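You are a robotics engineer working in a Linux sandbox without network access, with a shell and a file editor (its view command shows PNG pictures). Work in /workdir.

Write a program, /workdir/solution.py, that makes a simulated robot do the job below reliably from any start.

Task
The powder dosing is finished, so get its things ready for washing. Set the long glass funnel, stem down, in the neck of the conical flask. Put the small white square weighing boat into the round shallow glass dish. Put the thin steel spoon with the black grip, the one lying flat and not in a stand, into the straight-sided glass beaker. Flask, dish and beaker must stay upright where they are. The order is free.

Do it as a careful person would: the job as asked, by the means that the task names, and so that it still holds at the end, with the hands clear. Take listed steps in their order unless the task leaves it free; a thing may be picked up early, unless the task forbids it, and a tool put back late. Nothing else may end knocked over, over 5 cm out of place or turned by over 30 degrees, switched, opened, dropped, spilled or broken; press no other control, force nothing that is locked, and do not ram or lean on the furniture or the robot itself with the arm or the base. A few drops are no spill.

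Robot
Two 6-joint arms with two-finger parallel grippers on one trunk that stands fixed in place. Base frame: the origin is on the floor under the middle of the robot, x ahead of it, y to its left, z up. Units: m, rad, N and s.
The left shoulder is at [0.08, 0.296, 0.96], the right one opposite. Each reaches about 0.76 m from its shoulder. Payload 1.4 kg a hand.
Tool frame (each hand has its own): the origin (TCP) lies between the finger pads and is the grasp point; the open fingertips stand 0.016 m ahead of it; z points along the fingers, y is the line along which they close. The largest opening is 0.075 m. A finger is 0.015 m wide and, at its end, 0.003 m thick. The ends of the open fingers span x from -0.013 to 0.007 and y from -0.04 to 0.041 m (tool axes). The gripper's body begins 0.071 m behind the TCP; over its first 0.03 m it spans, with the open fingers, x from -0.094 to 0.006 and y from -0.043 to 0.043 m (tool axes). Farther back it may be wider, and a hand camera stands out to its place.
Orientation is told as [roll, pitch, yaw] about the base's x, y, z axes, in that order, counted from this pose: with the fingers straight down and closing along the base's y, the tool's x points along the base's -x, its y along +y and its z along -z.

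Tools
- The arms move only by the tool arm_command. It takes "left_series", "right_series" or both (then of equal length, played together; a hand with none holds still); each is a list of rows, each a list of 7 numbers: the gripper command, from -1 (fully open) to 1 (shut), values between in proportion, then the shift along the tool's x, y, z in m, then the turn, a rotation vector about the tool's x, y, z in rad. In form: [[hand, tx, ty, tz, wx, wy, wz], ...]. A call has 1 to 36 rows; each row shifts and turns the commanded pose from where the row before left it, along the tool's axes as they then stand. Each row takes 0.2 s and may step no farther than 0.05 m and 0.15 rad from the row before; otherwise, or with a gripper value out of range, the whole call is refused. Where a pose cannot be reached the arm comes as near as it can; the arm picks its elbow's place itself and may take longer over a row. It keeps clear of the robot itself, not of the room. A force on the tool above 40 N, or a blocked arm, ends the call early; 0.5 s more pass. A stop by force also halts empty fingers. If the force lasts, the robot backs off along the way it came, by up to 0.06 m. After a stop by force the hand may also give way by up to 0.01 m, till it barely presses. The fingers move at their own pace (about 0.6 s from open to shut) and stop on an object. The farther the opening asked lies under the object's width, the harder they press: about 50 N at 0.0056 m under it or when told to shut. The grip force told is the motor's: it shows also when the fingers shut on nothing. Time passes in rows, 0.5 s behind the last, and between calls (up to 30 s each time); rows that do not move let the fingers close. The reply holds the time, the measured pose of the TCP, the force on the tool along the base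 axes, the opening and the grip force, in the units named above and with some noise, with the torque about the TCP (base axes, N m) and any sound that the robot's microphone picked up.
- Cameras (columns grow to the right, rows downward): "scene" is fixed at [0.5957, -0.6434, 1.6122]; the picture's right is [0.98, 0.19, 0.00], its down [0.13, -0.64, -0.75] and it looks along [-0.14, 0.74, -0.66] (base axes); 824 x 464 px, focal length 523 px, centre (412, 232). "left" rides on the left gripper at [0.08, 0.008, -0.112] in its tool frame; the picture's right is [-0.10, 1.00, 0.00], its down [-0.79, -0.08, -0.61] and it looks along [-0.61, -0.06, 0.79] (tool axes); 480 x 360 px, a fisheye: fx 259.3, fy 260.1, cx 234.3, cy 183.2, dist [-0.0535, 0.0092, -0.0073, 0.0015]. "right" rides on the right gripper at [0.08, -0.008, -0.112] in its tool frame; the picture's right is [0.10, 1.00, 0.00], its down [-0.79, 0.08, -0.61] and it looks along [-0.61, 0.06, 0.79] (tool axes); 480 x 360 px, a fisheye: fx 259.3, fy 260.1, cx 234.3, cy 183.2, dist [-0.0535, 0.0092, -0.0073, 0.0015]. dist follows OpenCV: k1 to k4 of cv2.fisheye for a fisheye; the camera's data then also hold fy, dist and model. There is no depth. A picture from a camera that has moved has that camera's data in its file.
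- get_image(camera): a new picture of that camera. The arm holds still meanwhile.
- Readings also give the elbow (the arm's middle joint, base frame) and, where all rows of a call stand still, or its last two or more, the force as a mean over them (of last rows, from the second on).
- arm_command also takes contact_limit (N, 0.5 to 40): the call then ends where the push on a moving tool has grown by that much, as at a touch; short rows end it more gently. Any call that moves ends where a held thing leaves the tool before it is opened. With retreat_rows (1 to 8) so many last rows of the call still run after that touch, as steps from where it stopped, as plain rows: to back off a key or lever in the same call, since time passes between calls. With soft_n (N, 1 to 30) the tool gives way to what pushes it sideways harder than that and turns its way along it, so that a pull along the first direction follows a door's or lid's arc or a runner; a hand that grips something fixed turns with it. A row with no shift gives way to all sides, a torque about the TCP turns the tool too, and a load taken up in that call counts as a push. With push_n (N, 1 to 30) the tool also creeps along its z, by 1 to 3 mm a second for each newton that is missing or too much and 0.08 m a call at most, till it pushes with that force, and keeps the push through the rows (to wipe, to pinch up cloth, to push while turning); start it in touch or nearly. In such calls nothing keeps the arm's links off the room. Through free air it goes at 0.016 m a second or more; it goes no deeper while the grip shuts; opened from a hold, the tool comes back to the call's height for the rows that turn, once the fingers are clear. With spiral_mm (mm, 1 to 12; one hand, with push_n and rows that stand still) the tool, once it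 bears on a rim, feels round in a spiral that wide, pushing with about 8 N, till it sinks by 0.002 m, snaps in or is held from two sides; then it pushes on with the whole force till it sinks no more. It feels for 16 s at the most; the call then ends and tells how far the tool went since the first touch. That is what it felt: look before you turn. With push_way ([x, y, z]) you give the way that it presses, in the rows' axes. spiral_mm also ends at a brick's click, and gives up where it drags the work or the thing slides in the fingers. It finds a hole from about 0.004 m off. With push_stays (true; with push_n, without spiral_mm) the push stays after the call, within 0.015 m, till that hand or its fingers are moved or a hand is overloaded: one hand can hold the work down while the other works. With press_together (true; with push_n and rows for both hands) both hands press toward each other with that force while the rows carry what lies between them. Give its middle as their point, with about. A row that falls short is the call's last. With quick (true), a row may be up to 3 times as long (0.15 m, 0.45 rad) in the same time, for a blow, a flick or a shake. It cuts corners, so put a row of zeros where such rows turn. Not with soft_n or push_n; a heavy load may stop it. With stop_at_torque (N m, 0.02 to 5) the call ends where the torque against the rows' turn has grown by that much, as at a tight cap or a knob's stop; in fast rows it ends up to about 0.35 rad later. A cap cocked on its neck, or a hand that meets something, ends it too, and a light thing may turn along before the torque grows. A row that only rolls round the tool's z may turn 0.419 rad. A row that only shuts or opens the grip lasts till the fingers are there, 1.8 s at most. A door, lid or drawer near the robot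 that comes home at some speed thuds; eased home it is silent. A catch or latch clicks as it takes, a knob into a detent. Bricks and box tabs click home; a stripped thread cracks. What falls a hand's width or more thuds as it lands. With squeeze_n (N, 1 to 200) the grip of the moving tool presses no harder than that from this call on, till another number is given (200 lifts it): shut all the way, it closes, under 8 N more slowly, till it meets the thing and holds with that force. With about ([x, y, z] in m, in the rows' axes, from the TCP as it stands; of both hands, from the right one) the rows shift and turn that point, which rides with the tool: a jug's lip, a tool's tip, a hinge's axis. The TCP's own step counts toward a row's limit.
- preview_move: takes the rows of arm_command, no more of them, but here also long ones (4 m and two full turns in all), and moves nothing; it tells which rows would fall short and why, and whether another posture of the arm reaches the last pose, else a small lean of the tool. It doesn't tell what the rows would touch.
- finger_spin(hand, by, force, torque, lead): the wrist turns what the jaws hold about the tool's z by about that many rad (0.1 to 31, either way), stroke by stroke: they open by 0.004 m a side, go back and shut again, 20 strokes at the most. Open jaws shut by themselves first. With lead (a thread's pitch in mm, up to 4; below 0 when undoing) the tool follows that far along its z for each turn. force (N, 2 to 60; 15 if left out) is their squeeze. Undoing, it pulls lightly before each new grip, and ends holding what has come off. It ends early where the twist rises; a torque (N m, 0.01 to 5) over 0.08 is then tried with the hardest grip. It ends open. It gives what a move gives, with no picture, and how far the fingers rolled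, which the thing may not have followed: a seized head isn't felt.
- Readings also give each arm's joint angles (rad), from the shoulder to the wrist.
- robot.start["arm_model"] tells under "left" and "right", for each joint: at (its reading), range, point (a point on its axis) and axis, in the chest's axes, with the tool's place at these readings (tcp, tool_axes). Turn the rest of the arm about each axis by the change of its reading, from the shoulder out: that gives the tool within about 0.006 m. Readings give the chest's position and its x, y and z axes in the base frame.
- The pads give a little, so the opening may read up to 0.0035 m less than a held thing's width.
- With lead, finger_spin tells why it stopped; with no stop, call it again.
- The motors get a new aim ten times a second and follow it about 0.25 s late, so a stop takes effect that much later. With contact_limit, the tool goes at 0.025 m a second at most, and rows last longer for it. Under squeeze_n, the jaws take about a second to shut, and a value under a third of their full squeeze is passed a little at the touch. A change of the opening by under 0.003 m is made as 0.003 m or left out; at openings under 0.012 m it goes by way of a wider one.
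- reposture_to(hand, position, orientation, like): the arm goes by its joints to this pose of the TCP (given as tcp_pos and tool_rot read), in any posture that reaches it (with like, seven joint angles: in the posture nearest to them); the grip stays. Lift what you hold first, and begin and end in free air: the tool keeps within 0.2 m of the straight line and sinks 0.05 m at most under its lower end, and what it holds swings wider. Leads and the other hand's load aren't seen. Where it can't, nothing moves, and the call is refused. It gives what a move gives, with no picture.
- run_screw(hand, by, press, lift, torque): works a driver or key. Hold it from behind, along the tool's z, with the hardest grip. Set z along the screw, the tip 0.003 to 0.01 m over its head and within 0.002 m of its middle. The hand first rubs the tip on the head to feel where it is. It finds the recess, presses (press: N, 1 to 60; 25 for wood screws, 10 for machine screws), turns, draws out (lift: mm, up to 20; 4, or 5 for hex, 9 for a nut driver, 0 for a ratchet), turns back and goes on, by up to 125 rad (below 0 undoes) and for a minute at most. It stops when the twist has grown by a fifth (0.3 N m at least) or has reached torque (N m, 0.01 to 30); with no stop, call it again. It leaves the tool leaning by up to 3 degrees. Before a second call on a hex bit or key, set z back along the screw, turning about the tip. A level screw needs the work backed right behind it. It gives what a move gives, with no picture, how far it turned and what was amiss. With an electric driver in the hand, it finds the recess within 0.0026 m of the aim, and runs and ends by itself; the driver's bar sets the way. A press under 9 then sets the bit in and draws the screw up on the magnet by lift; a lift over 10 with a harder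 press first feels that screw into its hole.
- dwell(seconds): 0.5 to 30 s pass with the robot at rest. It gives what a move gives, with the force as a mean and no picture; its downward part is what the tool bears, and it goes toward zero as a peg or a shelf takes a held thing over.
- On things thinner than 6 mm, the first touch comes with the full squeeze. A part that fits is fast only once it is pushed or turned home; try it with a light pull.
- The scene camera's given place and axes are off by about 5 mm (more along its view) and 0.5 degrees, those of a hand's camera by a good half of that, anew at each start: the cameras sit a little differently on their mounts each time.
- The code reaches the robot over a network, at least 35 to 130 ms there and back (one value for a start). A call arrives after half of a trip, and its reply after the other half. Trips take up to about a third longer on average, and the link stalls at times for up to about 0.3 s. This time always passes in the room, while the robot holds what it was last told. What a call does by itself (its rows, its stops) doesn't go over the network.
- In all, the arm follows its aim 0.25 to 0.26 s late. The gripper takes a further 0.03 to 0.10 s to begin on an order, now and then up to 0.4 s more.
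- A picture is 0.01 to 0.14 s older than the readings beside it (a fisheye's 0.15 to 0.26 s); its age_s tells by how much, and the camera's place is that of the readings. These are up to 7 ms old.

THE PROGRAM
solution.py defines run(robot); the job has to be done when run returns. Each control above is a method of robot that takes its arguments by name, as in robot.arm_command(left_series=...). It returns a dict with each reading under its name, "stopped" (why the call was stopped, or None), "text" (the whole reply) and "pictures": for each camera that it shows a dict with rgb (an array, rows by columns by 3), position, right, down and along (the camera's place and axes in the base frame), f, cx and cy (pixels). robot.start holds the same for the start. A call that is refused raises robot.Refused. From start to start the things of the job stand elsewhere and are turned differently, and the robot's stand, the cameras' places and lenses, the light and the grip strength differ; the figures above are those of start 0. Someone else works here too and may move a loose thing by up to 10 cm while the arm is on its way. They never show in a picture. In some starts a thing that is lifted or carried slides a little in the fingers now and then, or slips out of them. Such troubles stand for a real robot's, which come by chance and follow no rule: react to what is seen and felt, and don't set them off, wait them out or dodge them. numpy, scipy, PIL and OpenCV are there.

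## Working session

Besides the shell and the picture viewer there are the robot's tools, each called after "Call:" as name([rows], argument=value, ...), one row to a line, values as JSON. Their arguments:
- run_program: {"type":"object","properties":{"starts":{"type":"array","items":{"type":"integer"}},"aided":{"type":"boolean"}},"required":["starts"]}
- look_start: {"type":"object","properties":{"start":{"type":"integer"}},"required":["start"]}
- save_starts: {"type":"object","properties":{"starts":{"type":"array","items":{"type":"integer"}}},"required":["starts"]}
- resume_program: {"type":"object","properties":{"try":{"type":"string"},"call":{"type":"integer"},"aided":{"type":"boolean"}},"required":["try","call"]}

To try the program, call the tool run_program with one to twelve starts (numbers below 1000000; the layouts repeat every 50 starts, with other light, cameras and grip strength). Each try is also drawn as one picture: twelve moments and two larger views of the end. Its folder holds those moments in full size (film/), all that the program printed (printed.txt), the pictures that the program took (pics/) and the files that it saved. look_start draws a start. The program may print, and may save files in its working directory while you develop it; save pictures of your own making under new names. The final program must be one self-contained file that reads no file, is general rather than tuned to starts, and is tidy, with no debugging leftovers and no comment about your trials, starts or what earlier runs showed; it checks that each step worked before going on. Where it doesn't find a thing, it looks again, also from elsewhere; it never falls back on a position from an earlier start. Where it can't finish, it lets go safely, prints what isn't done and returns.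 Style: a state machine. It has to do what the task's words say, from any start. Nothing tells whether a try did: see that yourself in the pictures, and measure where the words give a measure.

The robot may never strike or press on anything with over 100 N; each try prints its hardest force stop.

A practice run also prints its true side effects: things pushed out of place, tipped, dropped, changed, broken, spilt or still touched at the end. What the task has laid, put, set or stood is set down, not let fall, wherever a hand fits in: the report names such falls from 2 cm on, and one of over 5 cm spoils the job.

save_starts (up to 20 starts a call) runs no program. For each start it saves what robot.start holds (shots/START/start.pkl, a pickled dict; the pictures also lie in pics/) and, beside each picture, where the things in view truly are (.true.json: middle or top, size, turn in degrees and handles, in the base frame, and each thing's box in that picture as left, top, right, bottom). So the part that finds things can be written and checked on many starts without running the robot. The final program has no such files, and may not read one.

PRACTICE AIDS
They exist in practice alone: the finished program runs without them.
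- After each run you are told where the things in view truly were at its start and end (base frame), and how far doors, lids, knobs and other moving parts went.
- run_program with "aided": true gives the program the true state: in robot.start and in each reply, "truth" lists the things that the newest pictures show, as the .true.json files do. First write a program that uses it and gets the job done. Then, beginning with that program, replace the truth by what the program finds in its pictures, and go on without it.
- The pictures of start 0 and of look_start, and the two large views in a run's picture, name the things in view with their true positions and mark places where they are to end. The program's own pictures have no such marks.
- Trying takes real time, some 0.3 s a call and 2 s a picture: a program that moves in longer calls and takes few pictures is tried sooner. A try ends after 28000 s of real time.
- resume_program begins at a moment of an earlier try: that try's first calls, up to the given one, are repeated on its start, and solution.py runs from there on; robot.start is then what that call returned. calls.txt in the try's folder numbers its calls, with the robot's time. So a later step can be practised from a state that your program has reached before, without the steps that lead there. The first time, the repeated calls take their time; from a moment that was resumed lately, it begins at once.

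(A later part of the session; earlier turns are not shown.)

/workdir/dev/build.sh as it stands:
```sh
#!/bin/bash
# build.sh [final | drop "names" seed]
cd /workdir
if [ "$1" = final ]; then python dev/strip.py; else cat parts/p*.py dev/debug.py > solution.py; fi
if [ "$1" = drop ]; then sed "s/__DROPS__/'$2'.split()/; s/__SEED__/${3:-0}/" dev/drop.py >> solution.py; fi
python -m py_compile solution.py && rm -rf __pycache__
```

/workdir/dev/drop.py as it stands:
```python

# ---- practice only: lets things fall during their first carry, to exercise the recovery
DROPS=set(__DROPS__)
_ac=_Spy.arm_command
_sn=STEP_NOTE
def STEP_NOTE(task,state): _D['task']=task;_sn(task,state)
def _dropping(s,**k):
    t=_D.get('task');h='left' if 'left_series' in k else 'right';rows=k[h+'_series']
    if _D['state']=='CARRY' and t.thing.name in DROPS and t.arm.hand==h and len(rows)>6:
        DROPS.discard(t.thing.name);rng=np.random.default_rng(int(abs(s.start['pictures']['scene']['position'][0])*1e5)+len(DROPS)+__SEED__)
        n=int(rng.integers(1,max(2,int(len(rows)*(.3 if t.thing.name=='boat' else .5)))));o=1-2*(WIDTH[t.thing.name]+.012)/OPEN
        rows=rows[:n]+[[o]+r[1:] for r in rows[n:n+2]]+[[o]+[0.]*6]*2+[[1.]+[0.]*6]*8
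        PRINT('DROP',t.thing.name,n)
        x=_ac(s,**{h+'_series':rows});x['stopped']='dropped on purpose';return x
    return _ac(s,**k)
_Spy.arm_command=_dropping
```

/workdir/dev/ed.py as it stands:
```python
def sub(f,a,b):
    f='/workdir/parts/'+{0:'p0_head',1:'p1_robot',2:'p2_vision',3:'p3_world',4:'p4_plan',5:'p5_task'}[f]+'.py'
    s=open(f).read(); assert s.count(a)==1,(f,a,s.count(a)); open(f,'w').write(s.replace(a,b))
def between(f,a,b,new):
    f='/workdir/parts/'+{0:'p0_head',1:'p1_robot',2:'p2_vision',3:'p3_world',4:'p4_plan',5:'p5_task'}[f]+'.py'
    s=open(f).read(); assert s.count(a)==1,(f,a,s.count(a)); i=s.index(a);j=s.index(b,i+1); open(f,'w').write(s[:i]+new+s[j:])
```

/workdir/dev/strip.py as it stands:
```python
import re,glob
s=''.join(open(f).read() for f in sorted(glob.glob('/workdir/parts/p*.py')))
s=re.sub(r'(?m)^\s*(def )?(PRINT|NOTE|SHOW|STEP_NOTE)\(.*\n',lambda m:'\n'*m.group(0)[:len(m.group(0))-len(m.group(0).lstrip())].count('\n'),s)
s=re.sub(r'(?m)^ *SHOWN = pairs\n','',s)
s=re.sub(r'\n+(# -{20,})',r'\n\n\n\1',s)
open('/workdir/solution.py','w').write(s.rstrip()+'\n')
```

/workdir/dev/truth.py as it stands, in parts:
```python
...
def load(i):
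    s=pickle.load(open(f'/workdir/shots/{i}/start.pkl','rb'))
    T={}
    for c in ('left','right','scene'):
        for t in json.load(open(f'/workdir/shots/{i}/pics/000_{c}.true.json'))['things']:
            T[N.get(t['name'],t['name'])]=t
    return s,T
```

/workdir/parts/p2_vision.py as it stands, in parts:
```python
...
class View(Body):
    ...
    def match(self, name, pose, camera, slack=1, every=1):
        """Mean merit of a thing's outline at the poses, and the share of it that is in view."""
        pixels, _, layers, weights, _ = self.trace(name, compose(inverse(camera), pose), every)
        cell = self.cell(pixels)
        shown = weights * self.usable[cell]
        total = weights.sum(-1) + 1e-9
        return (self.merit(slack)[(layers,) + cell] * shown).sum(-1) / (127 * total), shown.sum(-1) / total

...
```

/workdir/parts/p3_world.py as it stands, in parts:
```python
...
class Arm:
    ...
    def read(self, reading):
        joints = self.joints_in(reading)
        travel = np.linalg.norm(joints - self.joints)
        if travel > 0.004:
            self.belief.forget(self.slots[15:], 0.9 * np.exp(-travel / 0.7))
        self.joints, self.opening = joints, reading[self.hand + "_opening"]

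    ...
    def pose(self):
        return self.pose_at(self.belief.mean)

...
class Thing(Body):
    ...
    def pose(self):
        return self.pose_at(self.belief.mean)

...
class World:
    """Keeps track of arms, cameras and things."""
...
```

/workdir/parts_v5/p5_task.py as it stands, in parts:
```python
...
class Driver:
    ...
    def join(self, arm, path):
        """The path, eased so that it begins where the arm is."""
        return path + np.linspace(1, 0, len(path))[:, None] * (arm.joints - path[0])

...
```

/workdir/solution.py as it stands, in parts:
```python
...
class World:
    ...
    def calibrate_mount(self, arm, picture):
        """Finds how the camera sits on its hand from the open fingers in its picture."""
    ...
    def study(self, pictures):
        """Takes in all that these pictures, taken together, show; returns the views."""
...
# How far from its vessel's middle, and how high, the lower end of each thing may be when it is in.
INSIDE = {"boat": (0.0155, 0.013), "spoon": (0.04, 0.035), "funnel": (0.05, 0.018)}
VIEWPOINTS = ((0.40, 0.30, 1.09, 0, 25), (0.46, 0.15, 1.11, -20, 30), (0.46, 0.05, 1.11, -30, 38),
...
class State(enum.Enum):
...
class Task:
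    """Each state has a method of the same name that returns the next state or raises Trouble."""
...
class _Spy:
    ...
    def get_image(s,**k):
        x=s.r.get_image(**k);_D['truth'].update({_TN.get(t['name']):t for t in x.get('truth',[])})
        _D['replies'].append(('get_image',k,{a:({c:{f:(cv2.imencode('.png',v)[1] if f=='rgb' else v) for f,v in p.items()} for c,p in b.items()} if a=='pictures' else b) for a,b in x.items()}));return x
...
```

Call:
run_program(starts=[317,319,320,322,323,325,326,328,329,331,332,334], aided=true)

```text
start 317: the program ran to its end; ended at 233 s after 123 calls; force stops 0; side effects: none; picture: runs/040_start317/film.png
truly, at the start (base frame, m): glass funnel middle [0.545, 0.0, 0.934], turned 180.0 degrees; conical flask middle [0.605, -0.117, 0.982], turned 107.0 degrees; white weighing boat middle [0.603, 0.264, 0.915], turned 63.0 degrees; petri dish middle [0.469, 0.116, 0.917], turned -176.0 degrees; powder spoon middle [0.51, -0.2, 0.924], turned -179.0 degrees; lab beaker middle [0.549, -0.329, 0.957], turned 34.0 degrees; balance power key middle [0.727, 0.245, 0.959], slid to -0.0 (shut 0.0, open 0.002)
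truly, at the end (base frame, m): glass funnel middle [0.606, -0.117, 1.029], turned 173.0 degrees; conical flask middle [0.605, -0.117, 0.982], turned 107.0 degrees; white weighing boat middle [0.468, 0.117, 0.919], turned 66.0 degrees; petri dish middle [0.469, 0.116, 0.917], turned -176.0 degrees; powder spoon middle [0.548, -0.326, 0.972], turned -176.0 degrees; lab beaker middle [0.549, -0.329, 0.957], turned 34.0 degrees; balance front door middle [0.692, 0.42, 1.099], slid to 0.0 (shut 0.0, open 0.16)
truly, parts that move: balance power key slides from 0 (shut) to 2 (open) mm: -0 at the start, -0 to -0 on the way, -0 at the end; balance front door slides from 0 (shut) to 160 (open) mm: 0 at the start, 0 to 0 on the way, 0 at the end; weighing pan slides from 0 (shut) to 3 (open) mm: 0 at the start, 0 to 0 on the way, 0 at the end; balance far door slides from 0 (shut) to 160 (open) mm: 0 at the start, 0 to 0 on the way, 0 at the end; acrylic cabinet door turns from 0 (shut) to 100 (open) degrees: 0 at the start, 0 to 0 on the way, 0 at the end; lower acrylic tray slides from 0 (shut) to 170 (open) mm: 0 at the start, 0 to 0 on the way, 0 at the end; middle acrylic tray slides from 0 (shut) to 170 (open) mm: 0 at the start, 0 to 0 on the way, 0 at the end; top acrylic tray slides from 0 (shut) to 170 (open) mm: 0 at the start, 0 to 0 on the way, 0 at the end
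The boat is in the dish.
The spoon is in the beaker.
The funnel is in the flask.

start 319: the program ran to its end; ended at 279 s after 155 calls; force stops 0; side effects: none; picture: runs/040_start319/film.png
truly, at the start (base frame, m): glass funnel middle [0.495, -0.05, 0.934], turned 180.0 degrees; conical flask middle [0.685, -0.089, 0.982], turned 178.0 degrees; white weighing boat middle [0.583, 0.292, 0.915], turned -168.0 degrees; petri dish middle [0.445, 0.137, 0.917], turned 102.0 degrees; powder spoon middle [0.46, -0.25, 0.924], turned -179.0 degrees; lab beaker middle [0.61, -0.398, 0.957], turned -161.0 degrees; balance front door middle [0.642, 0.37, 1.099], slid to 0.0 (shut 0.0, open 0.16); balance power key middle [0.677, 0.195, 0.959], slid to -0.0 (shut 0.0, open 0.002); analytical balance cord middle [0.578, 0.602, 0.919]; balance tare key middle [0.717, 0.195, 0.959], slid to -0.0 (shut 0.0, open 0.002); analytical balance middle [0.737, 0.342, 1.072], turned -90.0 degrees; glass vial middle [0.737, 0.378, 1.034], turned -90.0 degrees; weighing pan middle [0.737, 0.379, 0.998], slid to 0.0 (shut 0.0, open 0.003)
truly, at the end (base frame, m): glass funnel middle [0.685, -0.089, 1.029], turned 151.0 degrees; conical flask middle [0.685, -0.089, 0.982], turned 178.0 degrees; white weighing boat middle [0.442, 0.138, 0.919], turned 158.0 degrees; petri dish middle [0.445, 0.137, 0.917], turned 102.0 degrees; powder spoon middle [0.607, -0.404, 0.971], turned 165.0 degrees; lab beaker middle [0.61, -0.398, 0.957], turned -161.0 degrees; balance front door middle [0.642, 0.37, 1.099], slid to 0.0 (shut 0.0, open 0.16); balance power key middle [0.677, 0.195, 0.959], slid to -0.0 (shut 0.0, open 0.002); acrylic cabinet door middle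 [0.708, -0.432, 1.163], turned to 0.0 degrees (shut 0.0, open 100.0)
truly, parts that move: balance front door slides from 0 (shut) to 160 (open) mm: 0 at the start, 0 to 0 on the way, 0 at the end; balance power key slides from 0 (shut) to 2 (open) mm: -0 at the start, -0 to -0 on the way, -0 at the end; balance tare key slides from 0 (shut) to 2 (open) mm: -0 at the start, -0 to -0 on the way, -0 at the end; weighing pan slides from 0 (shut) to 3 (open) mm: 0 at the start, 0 to 0 on the way, 0 at the end; acrylic cabinet door turns from 0 (shut) to 100 (open) degrees: 0 at the start, 0 to 0 on the way, 0 at the end; balance calibrate key slides from 0 (shut) to 2 (open) mm: -0 at the start, -0 to -0 on the way, -0 at the end; balance print key slides from 0 (shut) to 2 (open) mm: -0 at the start, -0 to -0 on the way, -0 at the end; balance far door slides from 0 (shut) to 160 (open) mm: 0 at the start, 0 to 0 on the way, 0 at the end
Could not lift the thing: the right arm stopped: stopped in row 6 (right hand): the held thing left the tool; the commanded pose is now the measured one
The boat is in the dish.
The spoon is in the beaker.
The funnel is in the flask.

start 320: the program ran to its end; ended at 241 s after 137 calls; force stops 0; side effects: none; picture: runs/040_start320/film.png
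truly, at the start (base frame, m): glass funnel middle [0.545, 0.1, 0.934], turned 180.0 degrees; conical flask middle [0.735, 0.089, 0.982], turned 108.0 degrees; white weighing boat middle [0.407, 0.334, 0.915], turned -16.0 degrees; petri dish middle [0.609, 0.299, 0.917], turned 158.0 degrees; powder spoon middle [0.51, -0.1, 0.924], turned -179.0 degrees; lab beaker middle [0.658, -0.174, 0.957], turned -123.0 degrees; balance power key middle [0.727, 0.345, 0.959], slid to -0.0 (shut 0.0, open 0.002)
truly, at the end (base frame, m): glass funnel middle [0.74, 0.088, 1.032], turned 164.0 degrees; conical flask middle [0.735, 0.089, 0.982], turned 108.0 degrees; white weighing boat middle [0.61, 0.298, 0.919], turned 0.0 degrees; petri dish middle [0.609, 0.299, 0.917], turned 158.0 degrees; powder spoon middle [0.654, -0.171, 0.972], turned -167.0 degrees; lab beaker middle [0.658, -0.173, 0.957], turned -123.0 degrees; balance front door middle [0.692, 0.52, 1.099], slid to 0.0 (shut 0.0, open 0.16)
truly, parts that move: balance power key slides from 0 (shut) to 2 (open) mm: -0 at the start, -0 to -0 on the way, -0 at the end; balance front door slides from 0 (shut) to 160 (open) mm: 0 at the start, 0 to 0 on the way, 0 at the end; balance tare key slides from 0 (shut) to 2 (open) mm: -0 at the start, -0 to -0 on the way, -0 at the end; balance calibrate key slides from 0 (shut) to 2 (open) mm: -0 at the start, -0 to -0 on the way, -0 at the end; weighing pan slides from 0 (shut) to 3 (open) mm: 0 at the start, 0 to 0 on the way, 0 at the end; balance print key slides from 0 (shut) to 2 (open) mm: -0 at the start, -0 to -0 on the way, -0 at the end; balance far door slides from 0 (shut) to 160 (open) mm: 0 at the start, 0 to 0 on the way, 0 at the end; acrylic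 cabinet door turns from 0 (shut) to 100 (open) degrees: 0 at the start, 0 to 0 on the way, 0 at the end
Could not bring the hand over the thing: the boat is not there
The boat is in the dish.
The spoon is in the beaker.
The funnel is in the flask.

start 322: the program ran to its end; ended at 271 s after 151 calls; force stops 0; side effects: none; picture: runs/040_start322/film.png
truly, at the start (base frame, m): glass funnel middle [0.495, 0.0, 0.934], turned 180.0 degrees; conical flask middle [0.691, -0.086, 0.982], turned -25.0 degrees; white weighing boat middle [0.569, 0.313, 0.915], turned 166.0 degrees; petri dish middle [0.409, 0.106, 0.917], turned 96.0 degrees; powder spoon middle [0.46, -0.2, 0.924], turned -179.0 degrees; lab beaker middle [0.552, -0.288, 0.957], turned -112.0 degrees; balance front door middle [0.642, 0.42, 1.099], slid to 0.0 (shut 0.0, open 0.16); balance power key middle [0.677, 0.245, 0.959], slid to -0.0 (shut 0.0, open 0.002); balance tare key middle [0.717, 0.245, 0.959], slid to -0.0 (shut 0.0, open 0.002); analytical balance middle [0.737, 0.392, 1.072], turned -90.0 degrees
truly, at the end (base frame, m): glass funnel middle [0.688, -0.086, 1.029], turned 156.0 degrees; conical flask middle [0.688, -0.087, 0.982], turned -24.0 degrees; white weighing boat middle [0.403, 0.112, 0.919], turned 135.0 degrees; petri dish middle [0.409, 0.106, 0.917], turned 96.0 degrees; powder spoon middle [0.549, -0.289, 0.972], turned 158.0 degrees; lab beaker middle [0.552, -0.288, 0.957], turned -112.0 degrees; balance front door middle [0.642, 0.42, 1.099], slid to 0.0 (shut 0.0, open 0.16); balance power key middle [0.677, 0.245, 0.959], slid to -0.0 (shut 0.0, open 0.002); acrylic cabinet door middle [0.708, -0.382, 1.163], turned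 to 0.0 degrees (shut 0.0, open 100.0); balance tare key middle [0.717, 0.245, 0.959], slid to -0.0 (shut 0.0, open 0.002)
truly, parts that move: balance front door slides from 0 (shut) to 160 (open) mm: 0 at the start, 0 to 0 on the way, 0 at the end; balance power key slides from 0 (shut) to 2 (open) mm: -0 at the start, -0 to -0 on the way, -0 at the end; balance tare key slides from 0 (shut) to 2 (open) mm: -0 at the start, -0 to -0 on the way, -0 at the end; acrylic cabinet door turns from 0 (shut) to 100 (open) degrees: 0 at the start, 0 to 0 on the way, 0 at the end; weighing pan slides from 0 (shut) to 3 (open) mm: 0 at the start, 0 to 0 on the way, 0 at the end; balance calibrate key slides from 0 (shut) to 2 (open) mm: -0 at the start, -0 to -0 on the way, -0 at the end; balance print key slides from 0 (shut) to 2 (open) mm: -0 at the start, -0 to -0 on the way, -0 at the end; balance far door slides from 0 (shut) to 160 (open) mm: 0 at the start, 0 to 0 on the way, 0 at the end
Could not lift the thing: the left arm stopped: stopped in row 8 (left hand): the held thing left the tool; the commanded pose is now the measured one
Could not lower the thing in: the left arm stopped: stopped in row 4 (left hand): the held thing left the tool; the commanded pose is now the measured one
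The boat is in the dish.
The spoon is in the beaker.
The funnel is in the flask.

start 323: the program ran to its end; ended at 226 s after 120 calls; force stops 0; side effects: none; picture: runs/040_start323/film.png
truly, at the start (base frame, m): glass funnel middle [0.495, 0.05, 0.934], turned 180.0 degrees; conical flask middle [0.618, -0.128, 0.982], turned -81.0 degrees; white weighing boat middle [0.519, 0.332, 0.915], turned -67.0 degrees; petri dish middle [0.497, 0.183, 0.917], turned -111.0 degrees; powder spoon middle [0.46, -0.15, 0.924], turned -179.0 degrees; lab beaker middle [0.625, -0.264, 0.957], turned 174.0 degrees; balance power key middle [0.677, 0.295, 0.959], slid to -0.0 (shut 0.0, open 0.002); balance front door middle [0.642, 0.47, 1.099], slid to 0.0 (shut 0.0, open 0.16)
truly, at the end (base frame, m): glass funnel middle [0.625, -0.131, 1.032], turned 147.0 degrees; conical flask middle [0.618, -0.128, 0.982], turned -81.0 degrees; white weighing boat middle [0.497, 0.183, 0.919], turned -106.0 degrees; petri dish middle [0.497, 0.183, 0.917], turned -111.0 degrees; powder spoon middle [0.622, -0.266, 0.972], turned -147.0 degrees; lab beaker middle [0.625, -0.264, 0.957], turned 174.0 degrees; balance front door middle [0.642, 0.47, 1.099], slid to 0.0 (shut 0.0, open 0.16); acrylic cabinet door middle [0.708, -0.332, 1.163], turned to 0.0 degrees (shut 0.0, open 100.0)
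truly, parts that move: balance power key slides from 0 (shut) to 2 (open) mm: -0 at the start, -0 to -0 on the way, -0 at the end; balance front door slides from 0 (shut) to 160 (open) mm: 0 at the start, 0 to 0 on the way, 0 at the end; acrylic cabinet door turns from 0 (shut) to 100 (open) degrees: 0 at the start, 0 to 0 on the way, 0 at the end; weighing pan slides from 0 (shut) to 3 (open) mm: 0 at the start, 0 to 0 on the way, 0 at the end; balance far door slides from 0 (shut) to 160 (open) mm: 0 at the start, 0 to 0 on the way, 0 at the end; balance tare key slides from 0 (shut) to 2 (open) mm: -0 at the start, -0 to -0 on the way, -0 at the end; lower acrylic tray slides from 0 (shut) to 170 (open) mm: 0 at the start, 0 to 0 on the way, 0 at the end; balance calibrate key slides from 0 (shut) to 2 (open) mm: -0 at the start, -0 to -0 on the way, -0 at the end
The boat is in the dish.
The spoon is in the beaker.
The funnel is in the flask.

start 325: the program ran to its end; ended at 215 s after 121 calls; force stops 0; side effects: none; picture: runs/040_start325/film.png
truly, at the start (base frame, m): glass funnel middle [0.545, 0.1, 0.934], turned 180.0 degrees; conical flask middle [0.695, -0.013, 0.982], turned 89.0 degrees; white weighing boat middle [0.569, 0.343, 0.915], turned -175.0 degrees; petri dish middle [0.49, 0.232, 0.917], turned -100.0 degrees; powder spoon middle [0.51, -0.1, 0.924], turned -179.0 degrees; lab beaker middle [0.522, -0.197, 0.957], turned 101.0 degrees; balance power key middle [0.727, 0.345, 0.959], slid to -0.0 (shut 0.0, open 0.002)
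truly, at the end (base frame, m): glass funnel middle [0.697, -0.014, 1.029], turned 147.0 degrees; conical flask middle [0.697, -0.014, 0.982], turned 90.0 degrees; white weighing boat middle [0.502, 0.238, 0.922], turned 146.0 degrees; petri dish middle [0.49, 0.232, 0.917], turned -100.0 degrees; powder spoon middle [0.52, -0.196, 0.972], turned -168.0 degrees; lab beaker middle [0.522, -0.197, 0.957], turned 101.0 degrees
truly, parts that move: balance power key slides from 0 (shut) to 2 (open) mm: -0 at the start, -0 to -0 on the way, -0 at the end; balance front door slides from 0 (shut) to 160 (open) mm: 0 at the start, 0 to 0 on the way, 0 at the end; weighing pan slides from 0 (shut) to 3 (open) mm: 0 at the start, 0 to 0 on the way, 0 at the end; balance far door slides from 0 (shut) to 160 (open) mm: 0 at the start, 0 to 0 on the way, 0 at the end; acrylic cabinet door turns from 0 (shut) to 100 (open) degrees: 0 at the start, 0 to 0 on the way, 0 at the end; lower acrylic tray slides from 0 (shut) to 170 (open) mm: 0 at the start, 0 to 0 on the way, 0 at the end; middle acrylic tray slides from 0 (shut) to 170 (open) mm: 0 at the start, 0 to 0 on the way, 0 at the end; top acrylic tray slides from 0 (shut) to 170 (open) mm: 0 at the start, 0 to 0 on the way, 0 at the end
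Could not bring the thing over its vessel: the left arm stopped: stopped in row 9 (left hand): the held thing left the tool; the commanded pose is now the measured one
The boat is in the dish.
The spoon is in the beaker.
The funnel is in the flask.

start 326: the program ran to its end; ended at 272 s after 155 calls; force stops 0; side effects: none; picture: runs/040_start326/film.png
truly, at the start (base frame, m): glass funnel middle [0.545, 0.1, 0.934], turned 180.0 degrees; conical flask middle [0.653, -0.06, 0.982], turned 15.0 degrees; white weighing boat middle [0.525, 0.296, 0.915], turned 19.0 degrees; petri dish middle [0.634, 0.225, 0.917], turned -158.0 degrees; powder spoon middle [0.51, -0.1, 0.924], turned -179.0 degrees; lab beaker middle [0.552, -0.243, 0.957], turned 90.0 degrees; balance power key middle [0.727, 0.345, 0.959], slid to -0.0 (shut 0.0, open 0.002)
truly, at the end (base frame, m): glass funnel middle [0.653, -0.059, 1.029], turned 165.0 degrees; conical flask middle [0.653, -0.059, 0.982], turned 15.0 degrees; white weighing boat middle [0.637, 0.224, 0.919], turned -5.0 degrees; petri dish middle [0.634, 0.225, 0.917], turned -159.0 degrees; powder spoon middle [0.548, -0.236, 0.972], turned -150.0 degrees; lab beaker middle [0.552, -0.243, 0.957], turned 90.0 degrees
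truly, parts that move: balance power key slides from 0 (shut) to 2 (open) mm: -0 at the start, -0 to -0 on the way, -0 at the end; balance tare key slides from 0 (shut) to 2 (open) mm: -0 at the start, -0 to -0 on the way, -0 at the end; balance front door slides from 0 (shut) to 160 (open) mm: 0 at the start, 0 to 0 on the way, 0 at the end; balance calibrate key slides from 0 (shut) to 2 (open) mm: -0 at the start, -0 to -0 on the way, -0 at the end; balance print key slides from 0 (shut) to 2 (open) mm: -0 at the start, -0 to -0 on the way, -0 at the end; weighing pan slides from 0 (shut) to 3 (open) mm: 0 at the start, 0 to 0 on the way, 0 at the end; balance far door slides from 0 (shut) to 160 (open) mm: 0 at the start, 0 to 0 on the way, 0 at the end; acrylic cabinet door turns from 0 (shut) to 100 (open) degrees: 0 at the start, 0 to 0 on the way, 0 at the end
Could not lift the thing: the left arm stopped: stopped in row 7 (left hand): the held thing left the tool; the commanded pose is now the measured one
The boat is in the dish.
The spoon is in the beaker.
The funnel is in the flask.

start 328: the program ran to its end; ended at 228 s after 126 calls; force stops 0; side effects: none; picture: runs/040_start328/film.png
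truly, at the start (base frame, m): glass funnel middle [0.545, 0.0, 0.934], turned 180.0 degrees; conical flask middle [0.772, -0.08, 0.982], turned 171.0 degrees; white weighing boat middle [0.497, 0.276, 0.915], turned 132.0 degrees; petri dish middle [0.563, 0.154, 0.917], turned 167.0 degrees; powder spoon middle [0.51, -0.2, 0.924], turned -179.0 degrees; lab beaker middle [0.569, -0.323, 0.957], turned -43.0 degrees; balance power key middle [0.727, 0.245, 0.959], slid to -0.0 (shut 0.0, open 0.002)
truly, at the end (base frame, m): glass funnel middle [0.772, -0.079, 1.029], turned 133.0 degrees; conical flask middle [0.772, -0.079, 0.982], turned 170.0 degrees; white weighing boat middle [0.562, 0.152, 0.919], turned 73.0 degrees; petri dish middle [0.563, 0.154, 0.917], turned 167.0 degrees; powder spoon middle [0.566, -0.328, 0.971], turned -101.0 degrees; lab beaker middle [0.569, -0.323, 0.957], turned -43.0 degrees; balance front door middle [0.692, 0.42, 1.099], slid to 0.0 (shut 0.0, open 0.16)
truly, parts that move: balance power key slides from 0 (shut) to 2 (open) mm: -0 at the start, -0 to -0 on the way, -0 at the end; balance front door slides from 0 (shut) to 160 (open) mm: 0 at the start, 0 to 0 on the way, 0 at the end; balance tare key slides from 0 (shut) to 2 (open) mm: -0 at the start, -0 to -0 on the way, -0 at the end; balance calibrate key slides from 0 (shut) to 2 (open) mm: -0 at the start, -0 to -0 on the way, -0 at the end; weighing pan slides from 0 (shut) to 3 (open) mm: 0 at the start, 0 to 0 on the way, 0 at the end; balance print key slides from 0 (shut) to 2 (open) mm: -0 at the start, -0 to -0 on the way, -0 at the end; balance far door slides from 0 (shut) to 160 (open) mm: 0 at the start, 0 to 0 on the way, 0 at the end; acrylic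 cabinet door turns from 0 (shut) to 100 (open) degrees: 0 at the start, 0 to 0 on the way, 0 at the end
The boat is in the dish.
The spoon is in the beaker.
The funnel is in the flask.

start 329: the program ran to its end; ended at 233 s after 121 calls; force stops 0; side effects: none; picture: runs/040_start329/film.png
truly, at the start (base frame, m): glass funnel middle [0.495, 0.05, 0.934], turned 180.0 degrees; conical flask middle [0.581, -0.063, 0.982], turned 74.0 degrees; white weighing boat middle [0.527, 0.417, 0.915], turned 51.0 degrees; petri dish middle [0.494, 0.285, 0.917], turned -15.0 degrees; powder spoon middle [0.46, -0.15, 0.924], turned -179.0 degrees; lab beaker middle [0.59, -0.201, 0.957], turned -74.0 degrees; balance power key middle [0.677, 0.295, 0.959], slid to -0.0 (shut 0.0, open 0.002); balance front door middle [0.642, 0.47, 1.099], slid to 0.0 (shut 0.0, open 0.16); balance tare key middle [0.717, 0.295, 0.959], slid to -0.0 (shut 0.0, open 0.002)
truly, at the end (base frame, m): glass funnel middle [0.578, -0.066, 1.032], turned 146.0 degrees; conical flask middle [0.582, -0.063, 0.982], turned 75.0 degrees; white weighing boat middle [0.497, 0.285, 0.919], turned 89.0 degrees; petri dish middle [0.494, 0.285, 0.917], turned -15.0 degrees; powder spoon middle [0.587, -0.266, 0.972], turned -127.0 degrees; lab beaker middle [0.592, -0.269, 0.957], turned -72.0 degrees; balance front door middle [0.642, 0.47, 1.099], slid to 0.0 (shut 0.0, open 0.16); acrylic cabinet door middle [0.708, -0.332, 1.163], turned to 0.0 degrees (shut 0.0, open 100.0)
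truly, parts that move: balance power key slides from 0 (shut) to 2 (open) mm: -0 at the start, -0 to -0 on the way, -0 at the end; balance front door slides from 0 (shut) to 160 (open) mm: 0 at the start, 0 to 0 on the way, 0 at the end; balance tare key slides from 0 (shut) to 2 (open) mm: -0 at the start, -0 to -0 on the way, -0 at the end; acrylic cabinet door turns from 0 (shut) to 100 (open) degrees: 0 at the start, 0 to 0 on the way, 0 at the end; weighing pan slides from 0 (shut) to 3 (open) mm: 0 at the start, 0 to 0 on the way, 0 at the end; balance far door slides from 0 (shut) to 160 (open) mm: 0 at the start, 0 to 0 on the way, 0 at the end; lower acrylic tray slides from 0 (shut) to 170 (open) mm: 0 at the start, 0 to 0 on the way, 0 at the end; balance calibrate key slides from 0 (shut) to 2 (open) mm: -0 at the start, -0 to -0 on the way, -0 at the end
The boat is in the dish.
The spoon is in the beaker.
The funnel is in the flask.

start 331: the program ran to its end; ended at 246 s after 138 calls; force stops 0; side effects: none; picture: runs/040_start331/film.png
truly, at the start (base frame, m): glass funnel middle [0.545, 0.1, 0.934], turned 180.0 degrees; conical flask middle [0.57, -0.015, 0.982], turned -71.0 degrees; white weighing boat middle [0.429, 0.395, 0.915], turned 61.0 degrees; petri dish middle [0.584, 0.225, 0.917], turned 109.0 degrees; powder spoon middle [0.51, -0.1, 0.924], turned -179.0 degrees; lab beaker middle [0.682, -0.136, 0.957], turned 127.0 degrees; balance power key middle [0.727, 0.345, 0.959], slid to -0.0 (shut 0.0, open 0.002)
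truly, at the end (base frame, m): glass funnel middle [0.57, -0.014, 1.029], turned 163.0 degrees; conical flask middle [0.57, -0.015, 0.982], turned -71.0 degrees; white weighing boat middle [0.585, 0.224, 0.919], turned -9.0 degrees; petri dish middle [0.584, 0.225, 0.917], turned 109.0 degrees; powder spoon middle [0.675, -0.136, 0.971], turned -143.0 degrees; lab beaker middle [0.682, -0.136, 0.957], turned 127.0 degrees; balance front door middle [0.692, 0.52, 1.099], slid to 0.0 (shut 0.0, open 0.16)
truly, parts that move: balance power key slides from 0 (shut) to 2 (open) mm: -0 at the start, -0 to -0 on the way, -0 at the end; balance front door slides from 0 (shut) to 160 (open) mm: 0 at the start, 0 to 0 on the way, 0 at the end; weighing pan slides from 0 (shut) to 3 (open) mm: 0 at the start, 0 to 0 on the way, 0 at the end; balance far door slides from 0 (shut) to 160 (open) mm: 0 at the start, 0 to 0 on the way, 0 at the end; balance tare key slides from 0 (shut) to 2 (open) mm: -0 at the start, -0 to -0 on the way, -0 at the end; balance calibrate key slides from 0 (shut) to 2 (open) mm: -0 at the start, -0 to -0 on the way, -0 at the end; balance print key slides from 0 (shut) to 2 (open) mm: -0 at the start, -0 to -0 on the way, -0 at the end; acrylic cabinet door turns from 0 (shut) to 100 (open) degrees: 0 at the start, 0 to 0 on the way, 0 at the end
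The boat is in the dish.
The spoon is in the beaker.
The funnel is in the flask.

start 332: the program ran to its end; ended at 369 s after 171 calls; force stops 0; side effects: none; picture: runs/040_start332/film.png
truly, at the start (base frame, m): glass funnel middle [0.495, 0.1, 0.934], turned 180.0 degrees; conical flask middle [0.703, 0.047, 0.982], turned 78.0 degrees; white weighing boat middle [0.565, 0.339, 0.915], turned -141.0 degrees; petri dish middle [0.594, 0.223, 0.917], turned -155.0 degrees; powder spoon middle [0.46, -0.1, 0.924], turned -179.0 degrees; lab beaker middle [0.526, -0.194, 0.957], turned 49.0 degrees; balance power key middle [0.677, 0.345, 0.959], slid to -0.0 (shut 0.0, open 0.002); balance front door middle [0.642, 0.52, 1.099], slid to 0.0 (shut 0.0, open 0.16); balance tare key middle [0.717, 0.345, 0.959], slid to -0.0 (shut 0.0, open 0.002)
truly, at the end (base frame, m): glass funnel middle [0.702, 0.047, 1.029], turned -129.0 degrees; conical flask middle [0.703, 0.046, 0.982], turned 78.0 degrees; white weighing boat middle [0.595, 0.224, 0.919], turned 170.0 degrees; petri dish middle [0.594, 0.223, 0.917], turned -155.0 degrees; powder spoon middle [0.525, -0.192, 0.972], turned -161.0 degrees; lab beaker middle [0.526, -0.194, 0.957], turned 49.0 degrees; acrylic cabinet door middle [0.708, -0.282, 1.163], turned to 0.0 degrees (shut 0.0, open 100.0); balance front door middle [0.642, 0.52, 1.099], slid to 0.0 (shut 0.0, open 0.16); balance power key middle [0.677, 0.345, 0.959], slid to -0.0 (shut 0.0, open 0.002); balance tare key middle [0.717, 0.345, 0.959], slid to -0.0 (shut 0.0, open 0.002)
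truly, parts that move: balance power key slides from 0 (shut) to 2 (open) mm: -0 at the start, -0 to -0 on the way, -0 at the end; balance front door slides from 0 (shut) to 160 (open) mm: 0 at the start, 0 to 0 on the way, 0 at the end; balance tare key slides from 0 (shut) to 2 (open) mm: -0 at the start, -0 to -0 on the way, -0 at the end; acrylic cabinet door turns from 0 (shut) to 100 (open) degrees: 0 at the start, 0 to 0 on the way, 0 at the end; weighing pan slides from 0 (shut) to 3 (open) mm: 0 at the start, 0 to 0 on the way, 0 at the end; balance far door slides from 0 (shut) to 160 (open) mm: 0 at the start, 0 to 0 on the way, 0 at the end; balance calibrate key slides from 0 (shut) to 2 (open) mm: -0 at the start, -0 to -0 on the way, -0 at the end; balance print key slides from 0 (shut) to 2 (open) mm: -0 at the start, -0 to -0 on the way, -0 at the end
Could not bring the thing over its vessel: the left arm stopped: stopped in row 9 (left hand): the held thing left the tool; the commanded pose is now the measured one
Could not bring the thing over its vessel: the left arm stopped: stopped in row 10 (left hand): the held thing left the tool; the commanded pose is now the measured one
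The boat is in the dish.
The spoon is in the beaker.
The funnel is in the flask.

start 334: the program ran to its end; ended at 380 s after 183 calls; force stops 0; side effects: none; picture: runs/040_start334/film.png
truly, at the start (base frame, m): glass funnel middle [0.495, -0.05, 0.934], turned 180.0 degrees; conical flask middle [0.596, -0.261, 0.982], turned 93.0 degrees; white weighing boat middle [0.412, 0.257, 0.915], turned 2.0 degrees; petri dish middle [0.442, 0.101, 0.917], turned -85.0 degrees; powder spoon middle [0.46, -0.25, 0.924], turned -179.0 degrees; lab beaker middle [0.624, -0.375, 0.957], turned -19.0 degrees; balance front door middle [0.642, 0.37, 1.099], slid to 0.0 (shut 0.0, open 0.16); balance power key middle [0.677, 0.195, 0.959], slid to -0.0 (shut 0.0, open 0.002); analytical balance cord middle [0.578, 0.602, 0.919]; analytical balance middle [0.737, 0.342, 1.072], turned -90.0 degrees; glass vial middle [0.737, 0.378, 1.034], turned -90.0 degrees; weighing pan middle [0.737, 0.379, 0.998], slid to 0.0 (shut 0.0, open 0.003)
truly, at the end (base frame, m): glass funnel middle [0.596, -0.261, 1.029], turned 161.0 degrees; conical flask middle [0.597, -0.261, 0.982], turned 93.0 degrees; white weighing boat middle [0.442, 0.1, 0.919], turned -25.0 degrees; petri dish middle [0.442, 0.101, 0.917], turned -85.0 degrees; powder spoon middle [0.624, -0.376, 0.972], turned 161.0 degrees; lab beaker middle [0.624, -0.375, 0.957], turned -19.0 degrees; balance front door middle [0.642, 0.37, 1.099], slid to 0.0 (shut 0.0, open 0.16); acrylic cabinet door middle [0.708, -0.432, 1.163], turned to 0.0 degrees (shut 0.0, open 100.0)
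truly, parts that move: balance front door slides from 0 (shut) to 160 (open) mm: 0 at the start, 0 to 0 on the way, 0 at the end; balance power key slides from 0 (shut) to 2 (open) mm: -0 at the start, -0 to -0 on the way, -0 at the end; weighing pan slides from 0 (shut) to 3 (open) mm: 0 at the start, 0 to 0 on the way, 0 at the end; acrylic cabinet door turns from 0 (shut) to 100 (open) degrees: 0 at the start, 0 to 0 on the way, 0 at the end; balance tare key slides from 0 (shut) to 2 (open) mm: -0 at the start, -0 to -0 on the way, -0 at the end; lower acrylic tray slides from 0 (shut) to 170 (open) mm: 0 at the start, 0 to 0 on the way, 0 at the end; middle acrylic tray slides from 0 (shut) to 170 (open) mm: 0 at the start, 0 to 0 on the way, 0 at the end; balance calibrate key slides from 0 (shut) to 2 (open) mm: -0 at the start, -0 to -0 on the way, -0 at the end
Could not bring the thing over its vessel: the right arm stopped: stopped in row 10 (right hand): the held thing left the tool; the commanded pose is now the measured one
The boat is in the dish.
The spoon is in the beaker.
The funnel is in the flask.
```

```bash
cd /workdir/dev; sed -n 36,72p ../runs/040_start325/log.txt | cut -c1-170; python - <<'EOF'
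import pickle,cv2,numpy as np
s,rep=pickle.load(open('/workdir/runs/040_start325/log.pkl','rb'))
last=None;crops=[]
for i,(k,a,x) in enumerate(rep):
    for t in x.get('truth',[]):
        if t['name']=='white weighing boat':
            d=(t['centre'],t['yaw'],t['tilt'])
            if d!=last: print(i,x.get('t'),d)
            last=d
            if k=='get_image' and i>24 and len(crops)<6 and 'box' in t:
                im=cv2.imdecode(x['pictures'][a['camera']]['rgb'],1);b=t['box'];c=((b[0]+b[2])//2,(b[1]+b[3])//2)
                crops.append(cv2.resize(cv2.getRectSubPix(im,(80,80),tuple(map(float,c))),None,fx=4,fy=4,interpolation=cv2.INTER_CUBIC))
print(len(crops),[k for k in t])
if crops: cv2.imwrite('z.png',np.hstack(crops[:4]))
EOF
```

```text
   l 8 d0.0 t 40.1 o 0.0455 2.9 z 0.9241
== LIFT call 21
   l 8 d53.8 t 42.3 o 0.0455 3.0 z 0.9605 short 3 40  miss [-1.2 -0.2 -2.6 -0.   0.4 -0. ]
== CARRY call 22
0.02 [-0.1521  0.      0.    ]
   l 10 d122.0 t 45.6 o 0.02 0.0 z 0.9719 stopped in row 9 (left hand): the held thing left the tool; the commanded pose is now the measured one
TROUBLE the left arm stopped: stopped in row 9 (left hand): the held thing left the tool; the commanded pose is now the measured one
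== RECOVER call 23
   l 8 d0.0 t 47.8 o 0.0 9.6 z 0.972
   l 2 d0.0 t 49.1 o 0.0702 0.0 z 0.972
   l 10 d61.7 t 51.6 o 0.0702 0.2 z 1.0239 short 2 54  miss [ 0.6  0.4 -1.8  0.1  0.3  0. ]
   l 12 d210.5 t 54.6 o 0.0702 0.1 z 1.1192 short 3 212 
   l 2 d0.0 t 55.7 o 0.0751 0.0 z 1.1202
== SURVEY call 28
    cand boat scene 0.24 [ 0.867 -0.394] {'s': 0.11, 'l': -0.16, 'r': -0.21}
    cand boat scene 0.58 [0.507 0.235] {'s': 0.35, 'l': 0.19, 'r': 0.06}
    cand boat left 0.46 [0.515 0.239] {'l': 0.29, 's': 0.21, 'r': -0.05}
    cand boat right 0.41 [ 0.51 -0.19] {'r': 0.35, 's': -0.26, 'l': -0.37}
v11 scene bea .54 fun .57 fla .56 dis .58 spo .59 boa .17?,.24?,.58F,.60TAKEN,.57 |
v12 left bea .43 fun .46(.9) fla .39(.8) dis .54 spo .58 boa .16?,.11?,.46F,.41 |
v13 right bea .42(.9) fun .52 fla .44(.8) dis .41 spo .55 boa .16?,.41F,.30?,.28 |
== CHOOSE call 31
spoon 0.0054 right
== PREPARE call 31
v14 scene bea .54 fun .57 fla .57 dis .58 spo .59 boa .58 |
   l 21 d276.3 t 67.3 o 0.0751 0.2 z 1.0759 short 3 258 
v15 left bea .47 fun .54(.7) fla .47 spo .62 |
== APPROACH call 34
   r 2 d0.0 t 68.8 o 0.0519 0.1 z 1.127
   r 15 d256.2 t 72.5 o 0.0519 0.1 z 1.1938 short 10 255 
   r 11 d180.8 t 75.2 o 0.0519 0.0 z 1.0314 short 4 177 
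v16 scene fun .58 fla .57 dis .59 spo .58 boa .59 |
v17 right bea .45(.9) fun .51 fla .57(.4) spo .57(.8) |
== GRASP call 39
   r 10 d63.5 t 78.9 o 0.0519 0.1 z 0.9647 short 10 69  miss [ 0.8 -1.4 -9.2 -0.3  0.6  0.2]
v18 right bea .32(.6),.31(.7),.27? fun .44(.8) spo .56(.9) |
   r 5 d5.2 t 81.0 o 0.0519 0.0 z 0.9511 short 1 14  miss [-0.2  0.5  1.3  0.   0.1 -0. ]
0 5.8 ([0.569, 0.343, 0.915], -175.0, 0)
20 40.1 ([0.569, 0.342, 0.915], -174.0, 0)
21 42.3 ([0.552, 0.341, 0.951], -174.0, 1)
22 45.6 ([0.502, 0.238, 0.922], 146.0, 9)
0 ['name', 'centre', 'size', 'yaw', 'tilt', 'foot_top_z']
```

```bash
cd /workdir/dev; python - <<'EOF'
import glob,re,numpy as np
v=[]
for f in sorted(glob.glob('/workdir/runs/0[234]*/log.txt')):
    if int(f.split('/')[-2][:3])<26: continue
    L=open(f).read().split('\n');cur=None
    for l in L:
        m=re.match(r'(boat|spoon|funnel) ',l)
        if m: cur=m[1]
        m=re.match(r"\{.*\} \[(.*)\]",l)
        if m and cur=='boat': p=np.array(m[1].split(),float);v.append((round(1000*np.hypot(*p[:2]),1),round(1000*p[2],1),f.split('/')[-2]))
v.sort();print(len(v),np.percentile([a[0] for a in v],[50,90]),v[-8:])
EOF
grep -l NUDGE ../runs/*/log.txt
```

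```text
80 [1.8  3.21] [(np.float64(3.3), np.float64(3.1), '035_start174'), (np.float64(3.3), np.float64(3.3), '026_start70'), (np.float64(3.5), np.float64(3.3), '039_start304'), (np.float64(3.5), np.float64(3.7), '035_start182'), (np.float64(3.7), np.float64(3.5), '027_start76'), (np.float64(4.1), np.float64(3.5), '039_start314'), (np.float64(5.6), np.float64(3.1), '026_start71'), (np.float64(9.5), np.float64(4.0), '040_start322')]
../runs/021_start11/log.txt
../runs/021_start2/log.txt
../runs/021_start21/log.txt
../runs/021_start25/log.txt
../runs/021_start36/log.txt
../runs/022_start11/log.txt
../runs/022_start25/log.txt
../runs/022_start36/log.txt
```

```bash
cd /workdir/dev; cat > e_.py <<'EOF'
from ed import *
sub(5,'"boat": (0.0155, 0.013)','"boat": (0.011, 0.013)')
EOF
python e_.py; cat > resume2.py <<'EOF'

# ---- practice only: begins at a survey of a resumed try, with the boat fallen
_spy_init=_Spy.__init__
def _resumed(s,r):
    _spy_init(s,r);pics={}
    for c in ('scene','left','right'):
        x=r.get_image(camera=c);pics[c]=x['pictures'][c]
    s.start={**r.start,'pictures':pics}
_Spy.__init__=_resumed
def _raise(self):
    W=self.world;P=self.robot.start['pictures']
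    W.things['boat'].fallen=True
    W.study({'scene':P['scene']})
    for arm in W.arms.values(): W.calibrate_mount(arm,P[arm.hand])
    return State.SURVEY
Task.do_raise=_raise
_prep=Task.do_prepare
Task.do_prepare=lambda s: _prep(s) if s.thing.name=='boat' else State.DONE
EOF
./build.sh; cat resume2.py >> ../solution.py; sed -n 27,30p ../runs/040_start325/calls.txt
```

```text
27 54.6 s arm_command
28 55.7 s arm_command
29 55.8 s get_image
30 55.9 s get_image
```

Call:
resume_program(try="040_start325", call=28, aided=true)

```text
start 325: the program ran to its end; ended at 59 s after 6 calls; force stops 0; side effects: none; picture: runs/041_start325/film.png
truly, at the start (base frame, m): glass funnel middle [0.545, 0.1, 0.934], turned 180.0 degrees; conical flask middle [0.695, -0.013, 0.982], turned 89.0 degrees; white weighing boat middle [0.569, 0.343, 0.915], turned -175.0 degrees; petri dish middle [0.49, 0.232, 0.917], turned -100.0 degrees; powder spoon middle [0.51, -0.1, 0.924], turned -179.0 degrees; lab beaker middle [0.522, -0.197, 0.957], turned 101.0 degrees; balance power key middle [0.727, 0.345, 0.959], slid to -0.0 (shut 0.0, open 0.002)
truly, at the end (base frame, m): glass funnel middle [0.545, 0.1, 0.934], turned 180.0 degrees; conical flask middle [0.695, -0.013, 0.982], turned 89.0 degrees; white weighing boat middle [0.502, 0.238, 0.922], turned 146.0 degrees; petri dish middle [0.49, 0.232, 0.917], turned -100.0 degrees; powder spoon middle [0.51, -0.1, 0.924], turned -179.0 degrees; lab beaker middle [0.522, -0.197, 0.957], turned 101.0 degrees
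truly, parts that move: balance power key slides from 0 (shut) to 2 (open) mm: -0 at the start, -0 to -0 on the way, -0 at the end; balance tare key slides from 0 (shut) to 2 (open) mm: -0 at the start, -0 to -0 on the way, -0 at the end; balance front door slides from 0 (shut) to 160 (open) mm: 0 at the start, 0 to 0 on the way, 0 at the end; balance calibrate key slides from 0 (shut) to 2 (open) mm: -0 at the start, -0 to -0 on the way, -0 at the end; balance print key slides from 0 (shut) to 2 (open) mm: -0 at the start, -0 to -0 on the way, -0 at the end; weighing pan slides from 0 (shut) to 3 (open) mm: 0 at the start, 0 to 0 on the way, 0 at the end; balance far door slides from 0 (shut) to 160 (open) mm: 0 at the start, 0 to 0 on the way, 0 at the end
The boat is in the dish.
NOT DONE: the spoon has not been seen in the beaker.
NOT DONE: the funnel has not been seen in the flask.
```

```bash
cd /workdir/dev; ./build.sh; cat ../runs/041_start325/log.txt | cut -c1-160 | grep -E 'boa|dish'; cd /workdir/dev; python t47.py 040_start325 2>&1 | cut -c1-200 | head -8; python - <<'EOF'
import cv2,numpy as np
ims=[cv2.imread(f'/workdir/runs/041_start325/v{k:03d}.jpg') for k in (1,2)]
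print([i.shape for i in ims])
cv2.imwrite('/workdir/dev/z.png',np.hstack([cv2.resize(ims[0][200:440,560:880],None,fx=2,fy=2),cv2.resize(ims[1][100:580,300:940],None,fx=1,fy=1)]))
EOF
```

```text
    cand dish scene 0.58 [0.497 0.235] {'s': 0.32}
    cand boat scene 0.58 [0.505 0.239] {'s': 0.36}
v0 scene bea .54F,.32TAKEN,.54 fun .57F,.35TAKEN,.57 fla .56F,.34TAKEN,.56 dis .58F,.32TAKEN,.59 spo .59F,.21TAKEN,.59 boa .25?,.23?,.58F,.36TAKEN,.58 |
v1 scene bea .54 fun .57 fla .56 dis .58 spo .59 boa .58 |
v2 left bea .43 fun .48(.9) fla .35(.8) dis .56 spo .58 boa .49 |
v3 right bea .44(.9) fun .52 fla .44(.8) dis .42 spo .56 boa .29 |
040_start325 31 SURVEY bo {'s': 0.35, 'l': 0.19, 'r': 0.06} [12.  6. 12.] [12.  6. 12.] tilt 11 9
040_start325 32 PREPARE bo {'s': 0.36} [12.  6. 12.] [12.  6. 12.] tilt 10 9
040_start325 34 PREPARE bo {} [12.  6. 12.] [12.  6. 12.] tilt 10 9
040_start325 39 APPROACH bo {'s': 0.37} [12.  6. 12.] [12.  6. 12.] tilt 10 9
040_start325 41 GRASP bo {} [12.  6. 12.] [12.  6. 12.] tilt 10 9
040_start325 43 GRASP bo {} [12.  6. 12.] [12.  6. 12.] tilt 10 9
040_start325 50 ALIGN bo {'s': 0.37} [12.  6. 12.] [12.  6. 12.] tilt 10 9
040_start325 54 ALIGN bo {'s': 0.37} [12.  6. 12.] [12.  6. 12.] tilt 10 9
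[(928, 1648, 3), (720, 960, 3)]
```

View /workdir/dev/z.png

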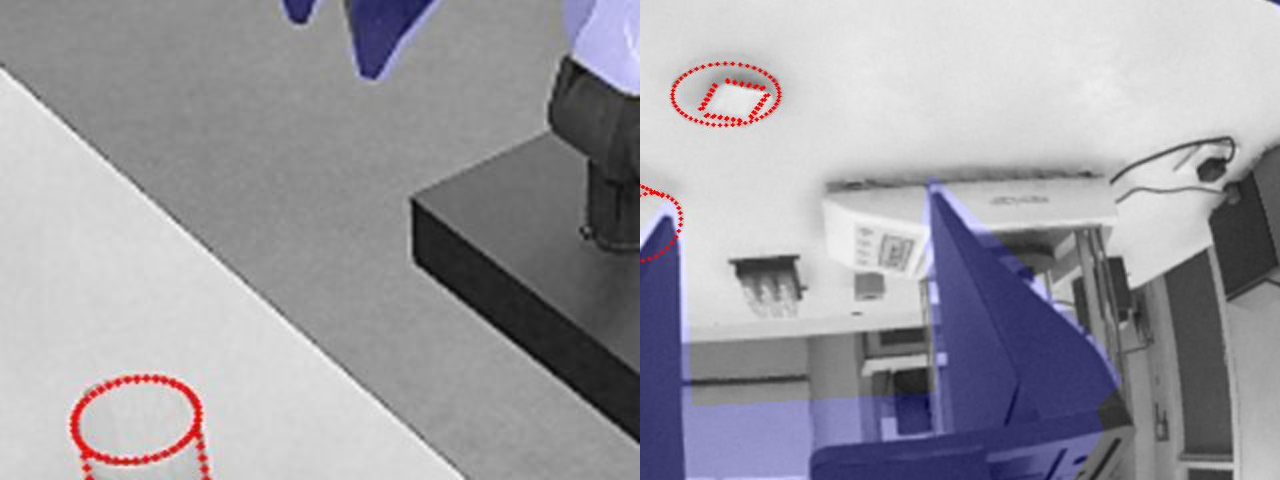

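```bash
cd /workdir/dev; grep -n '^INSIDE' ../parts/p5_task.py; python - <<'EOF'
import sys,os,glob,pickle,cv2,numpy as np
G={};exec(''.join(open(f).read() for f in sorted(glob.glob(f'/workdir/parts/p*.py'))),G);globals().update({k:v for k,v in G.items() if not k.startswith('__')})
start,rep=pickle.load(open('/workdir/runs/041_start325/log.pkl','rb'))
s0,r0=pickle.load(open('/workdir/runs/040_start325/log.pkl','rb'))
pics={}
for k,a,x in rep:
    p=x['pictures'][a['camera']];p['rgb']=cv2.imdecode(p['rgb'],1);pics[a['camera']]=p
class R: pass
R.start={**start,'pictures':pics};W=World(R);b,d=W.things['boat'],W.things['dish'];b.fallen=True
def show(): print((1000*(b.pose()[0]-d.pose()[0])).round(1),np.degrees(np.arccos(b.pose()[1][2,2])).round(1),b.sightings)
W.study({'scene':pics['scene']});show()
for a in W.arms.values(): W.calibrate_mount(a,pics[a.hand])
W.study(pics);show();W.study(pics);show()
EOF
```

```text
113:INSIDE = {"boat": (0.011, 0.013), "spoon": (0.04, 0.035), "funnel": (0.05, 0.018)}
[11.8  4.7  4.9] 8.7 {'scene': np.float64(0.35726377952755906)}
[9.8 3.9 2.2] 6.5 {'scene': np.float64(0.35726377952755906), 'left': np.float64(0.26999343832021006), 'right': np.float64(0.06576115485564307)}
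[9.6 3.9 2.2] 6.5 {'scene': np.float64(0.3575918635170605), 'left': np.float64(0.2688451443569554), 'right': np.float64(0.0655971128608924)}
```

```bash
cd /workdir/dev; cat > e_.py <<'EOF'
from ed import *
sub(5,'"boat": (0.011, 0.013)','"boat": (0.009, 0.013)')
EOF
python e_.py; ./build.sh; cat resume2.py >> ../solution.py
```

```text
(no output)
```

Call:
resume_program(try="040_start325", call=28, aided=true)

```text
start 325: the program ran to its end; ended at 93 s after 22 calls; force stops 0; side effects: none; picture: runs/042_start325/film.png
truly, at the start (base frame, m): glass funnel middle [0.545, 0.1, 0.934], turned 180.0 degrees; conical flask middle [0.695, -0.013, 0.982], turned 89.0 degrees; white weighing boat middle [0.569, 0.343, 0.915], turned -175.0 degrees; petri dish middle [0.49, 0.232, 0.917], turned -100.0 degrees; powder spoon middle [0.51, -0.1, 0.924], turned -179.0 degrees; lab beaker middle [0.522, -0.197, 0.957], turned 101.0 degrees; balance power key middle [0.727, 0.345, 0.959], slid to -0.0 (shut 0.0, open 0.002)
truly, at the end (base frame, m): glass funnel middle [0.545, 0.1, 0.934], turned 180.0 degrees; conical flask middle [0.695, -0.013, 0.982], turned 89.0 degrees; white weighing boat middle [0.491, 0.234, 0.919], turned 150.0 degrees; petri dish middle [0.489, 0.232, 0.917], turned -100.0 degrees; powder spoon middle [0.51, -0.1, 0.924], turned -179.0 degrees; lab beaker middle [0.522, -0.197, 0.957], turned 101.0 degrees
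truly, parts that move: balance power key slides from 0 (shut) to 2 (open) mm: -0 at the start, -0 to -0 on the way, -0 at the end; balance front door slides from 0 (shut) to 160 (open) mm: 0 at the start, 0 to 0 on the way, 0 at the end; weighing pan slides from 0 (shut) to 3 (open) mm: 0 at the start, 0 to 0 on the way, 0 at the end
The boat is in the dish.
NOT DONE: the spoon has not been seen in the beaker.
NOT DONE: the funnel has not been seen in the flask.
```

```bash
cd /workdir/dev; ./build.sh
```

```text
(no output)
```

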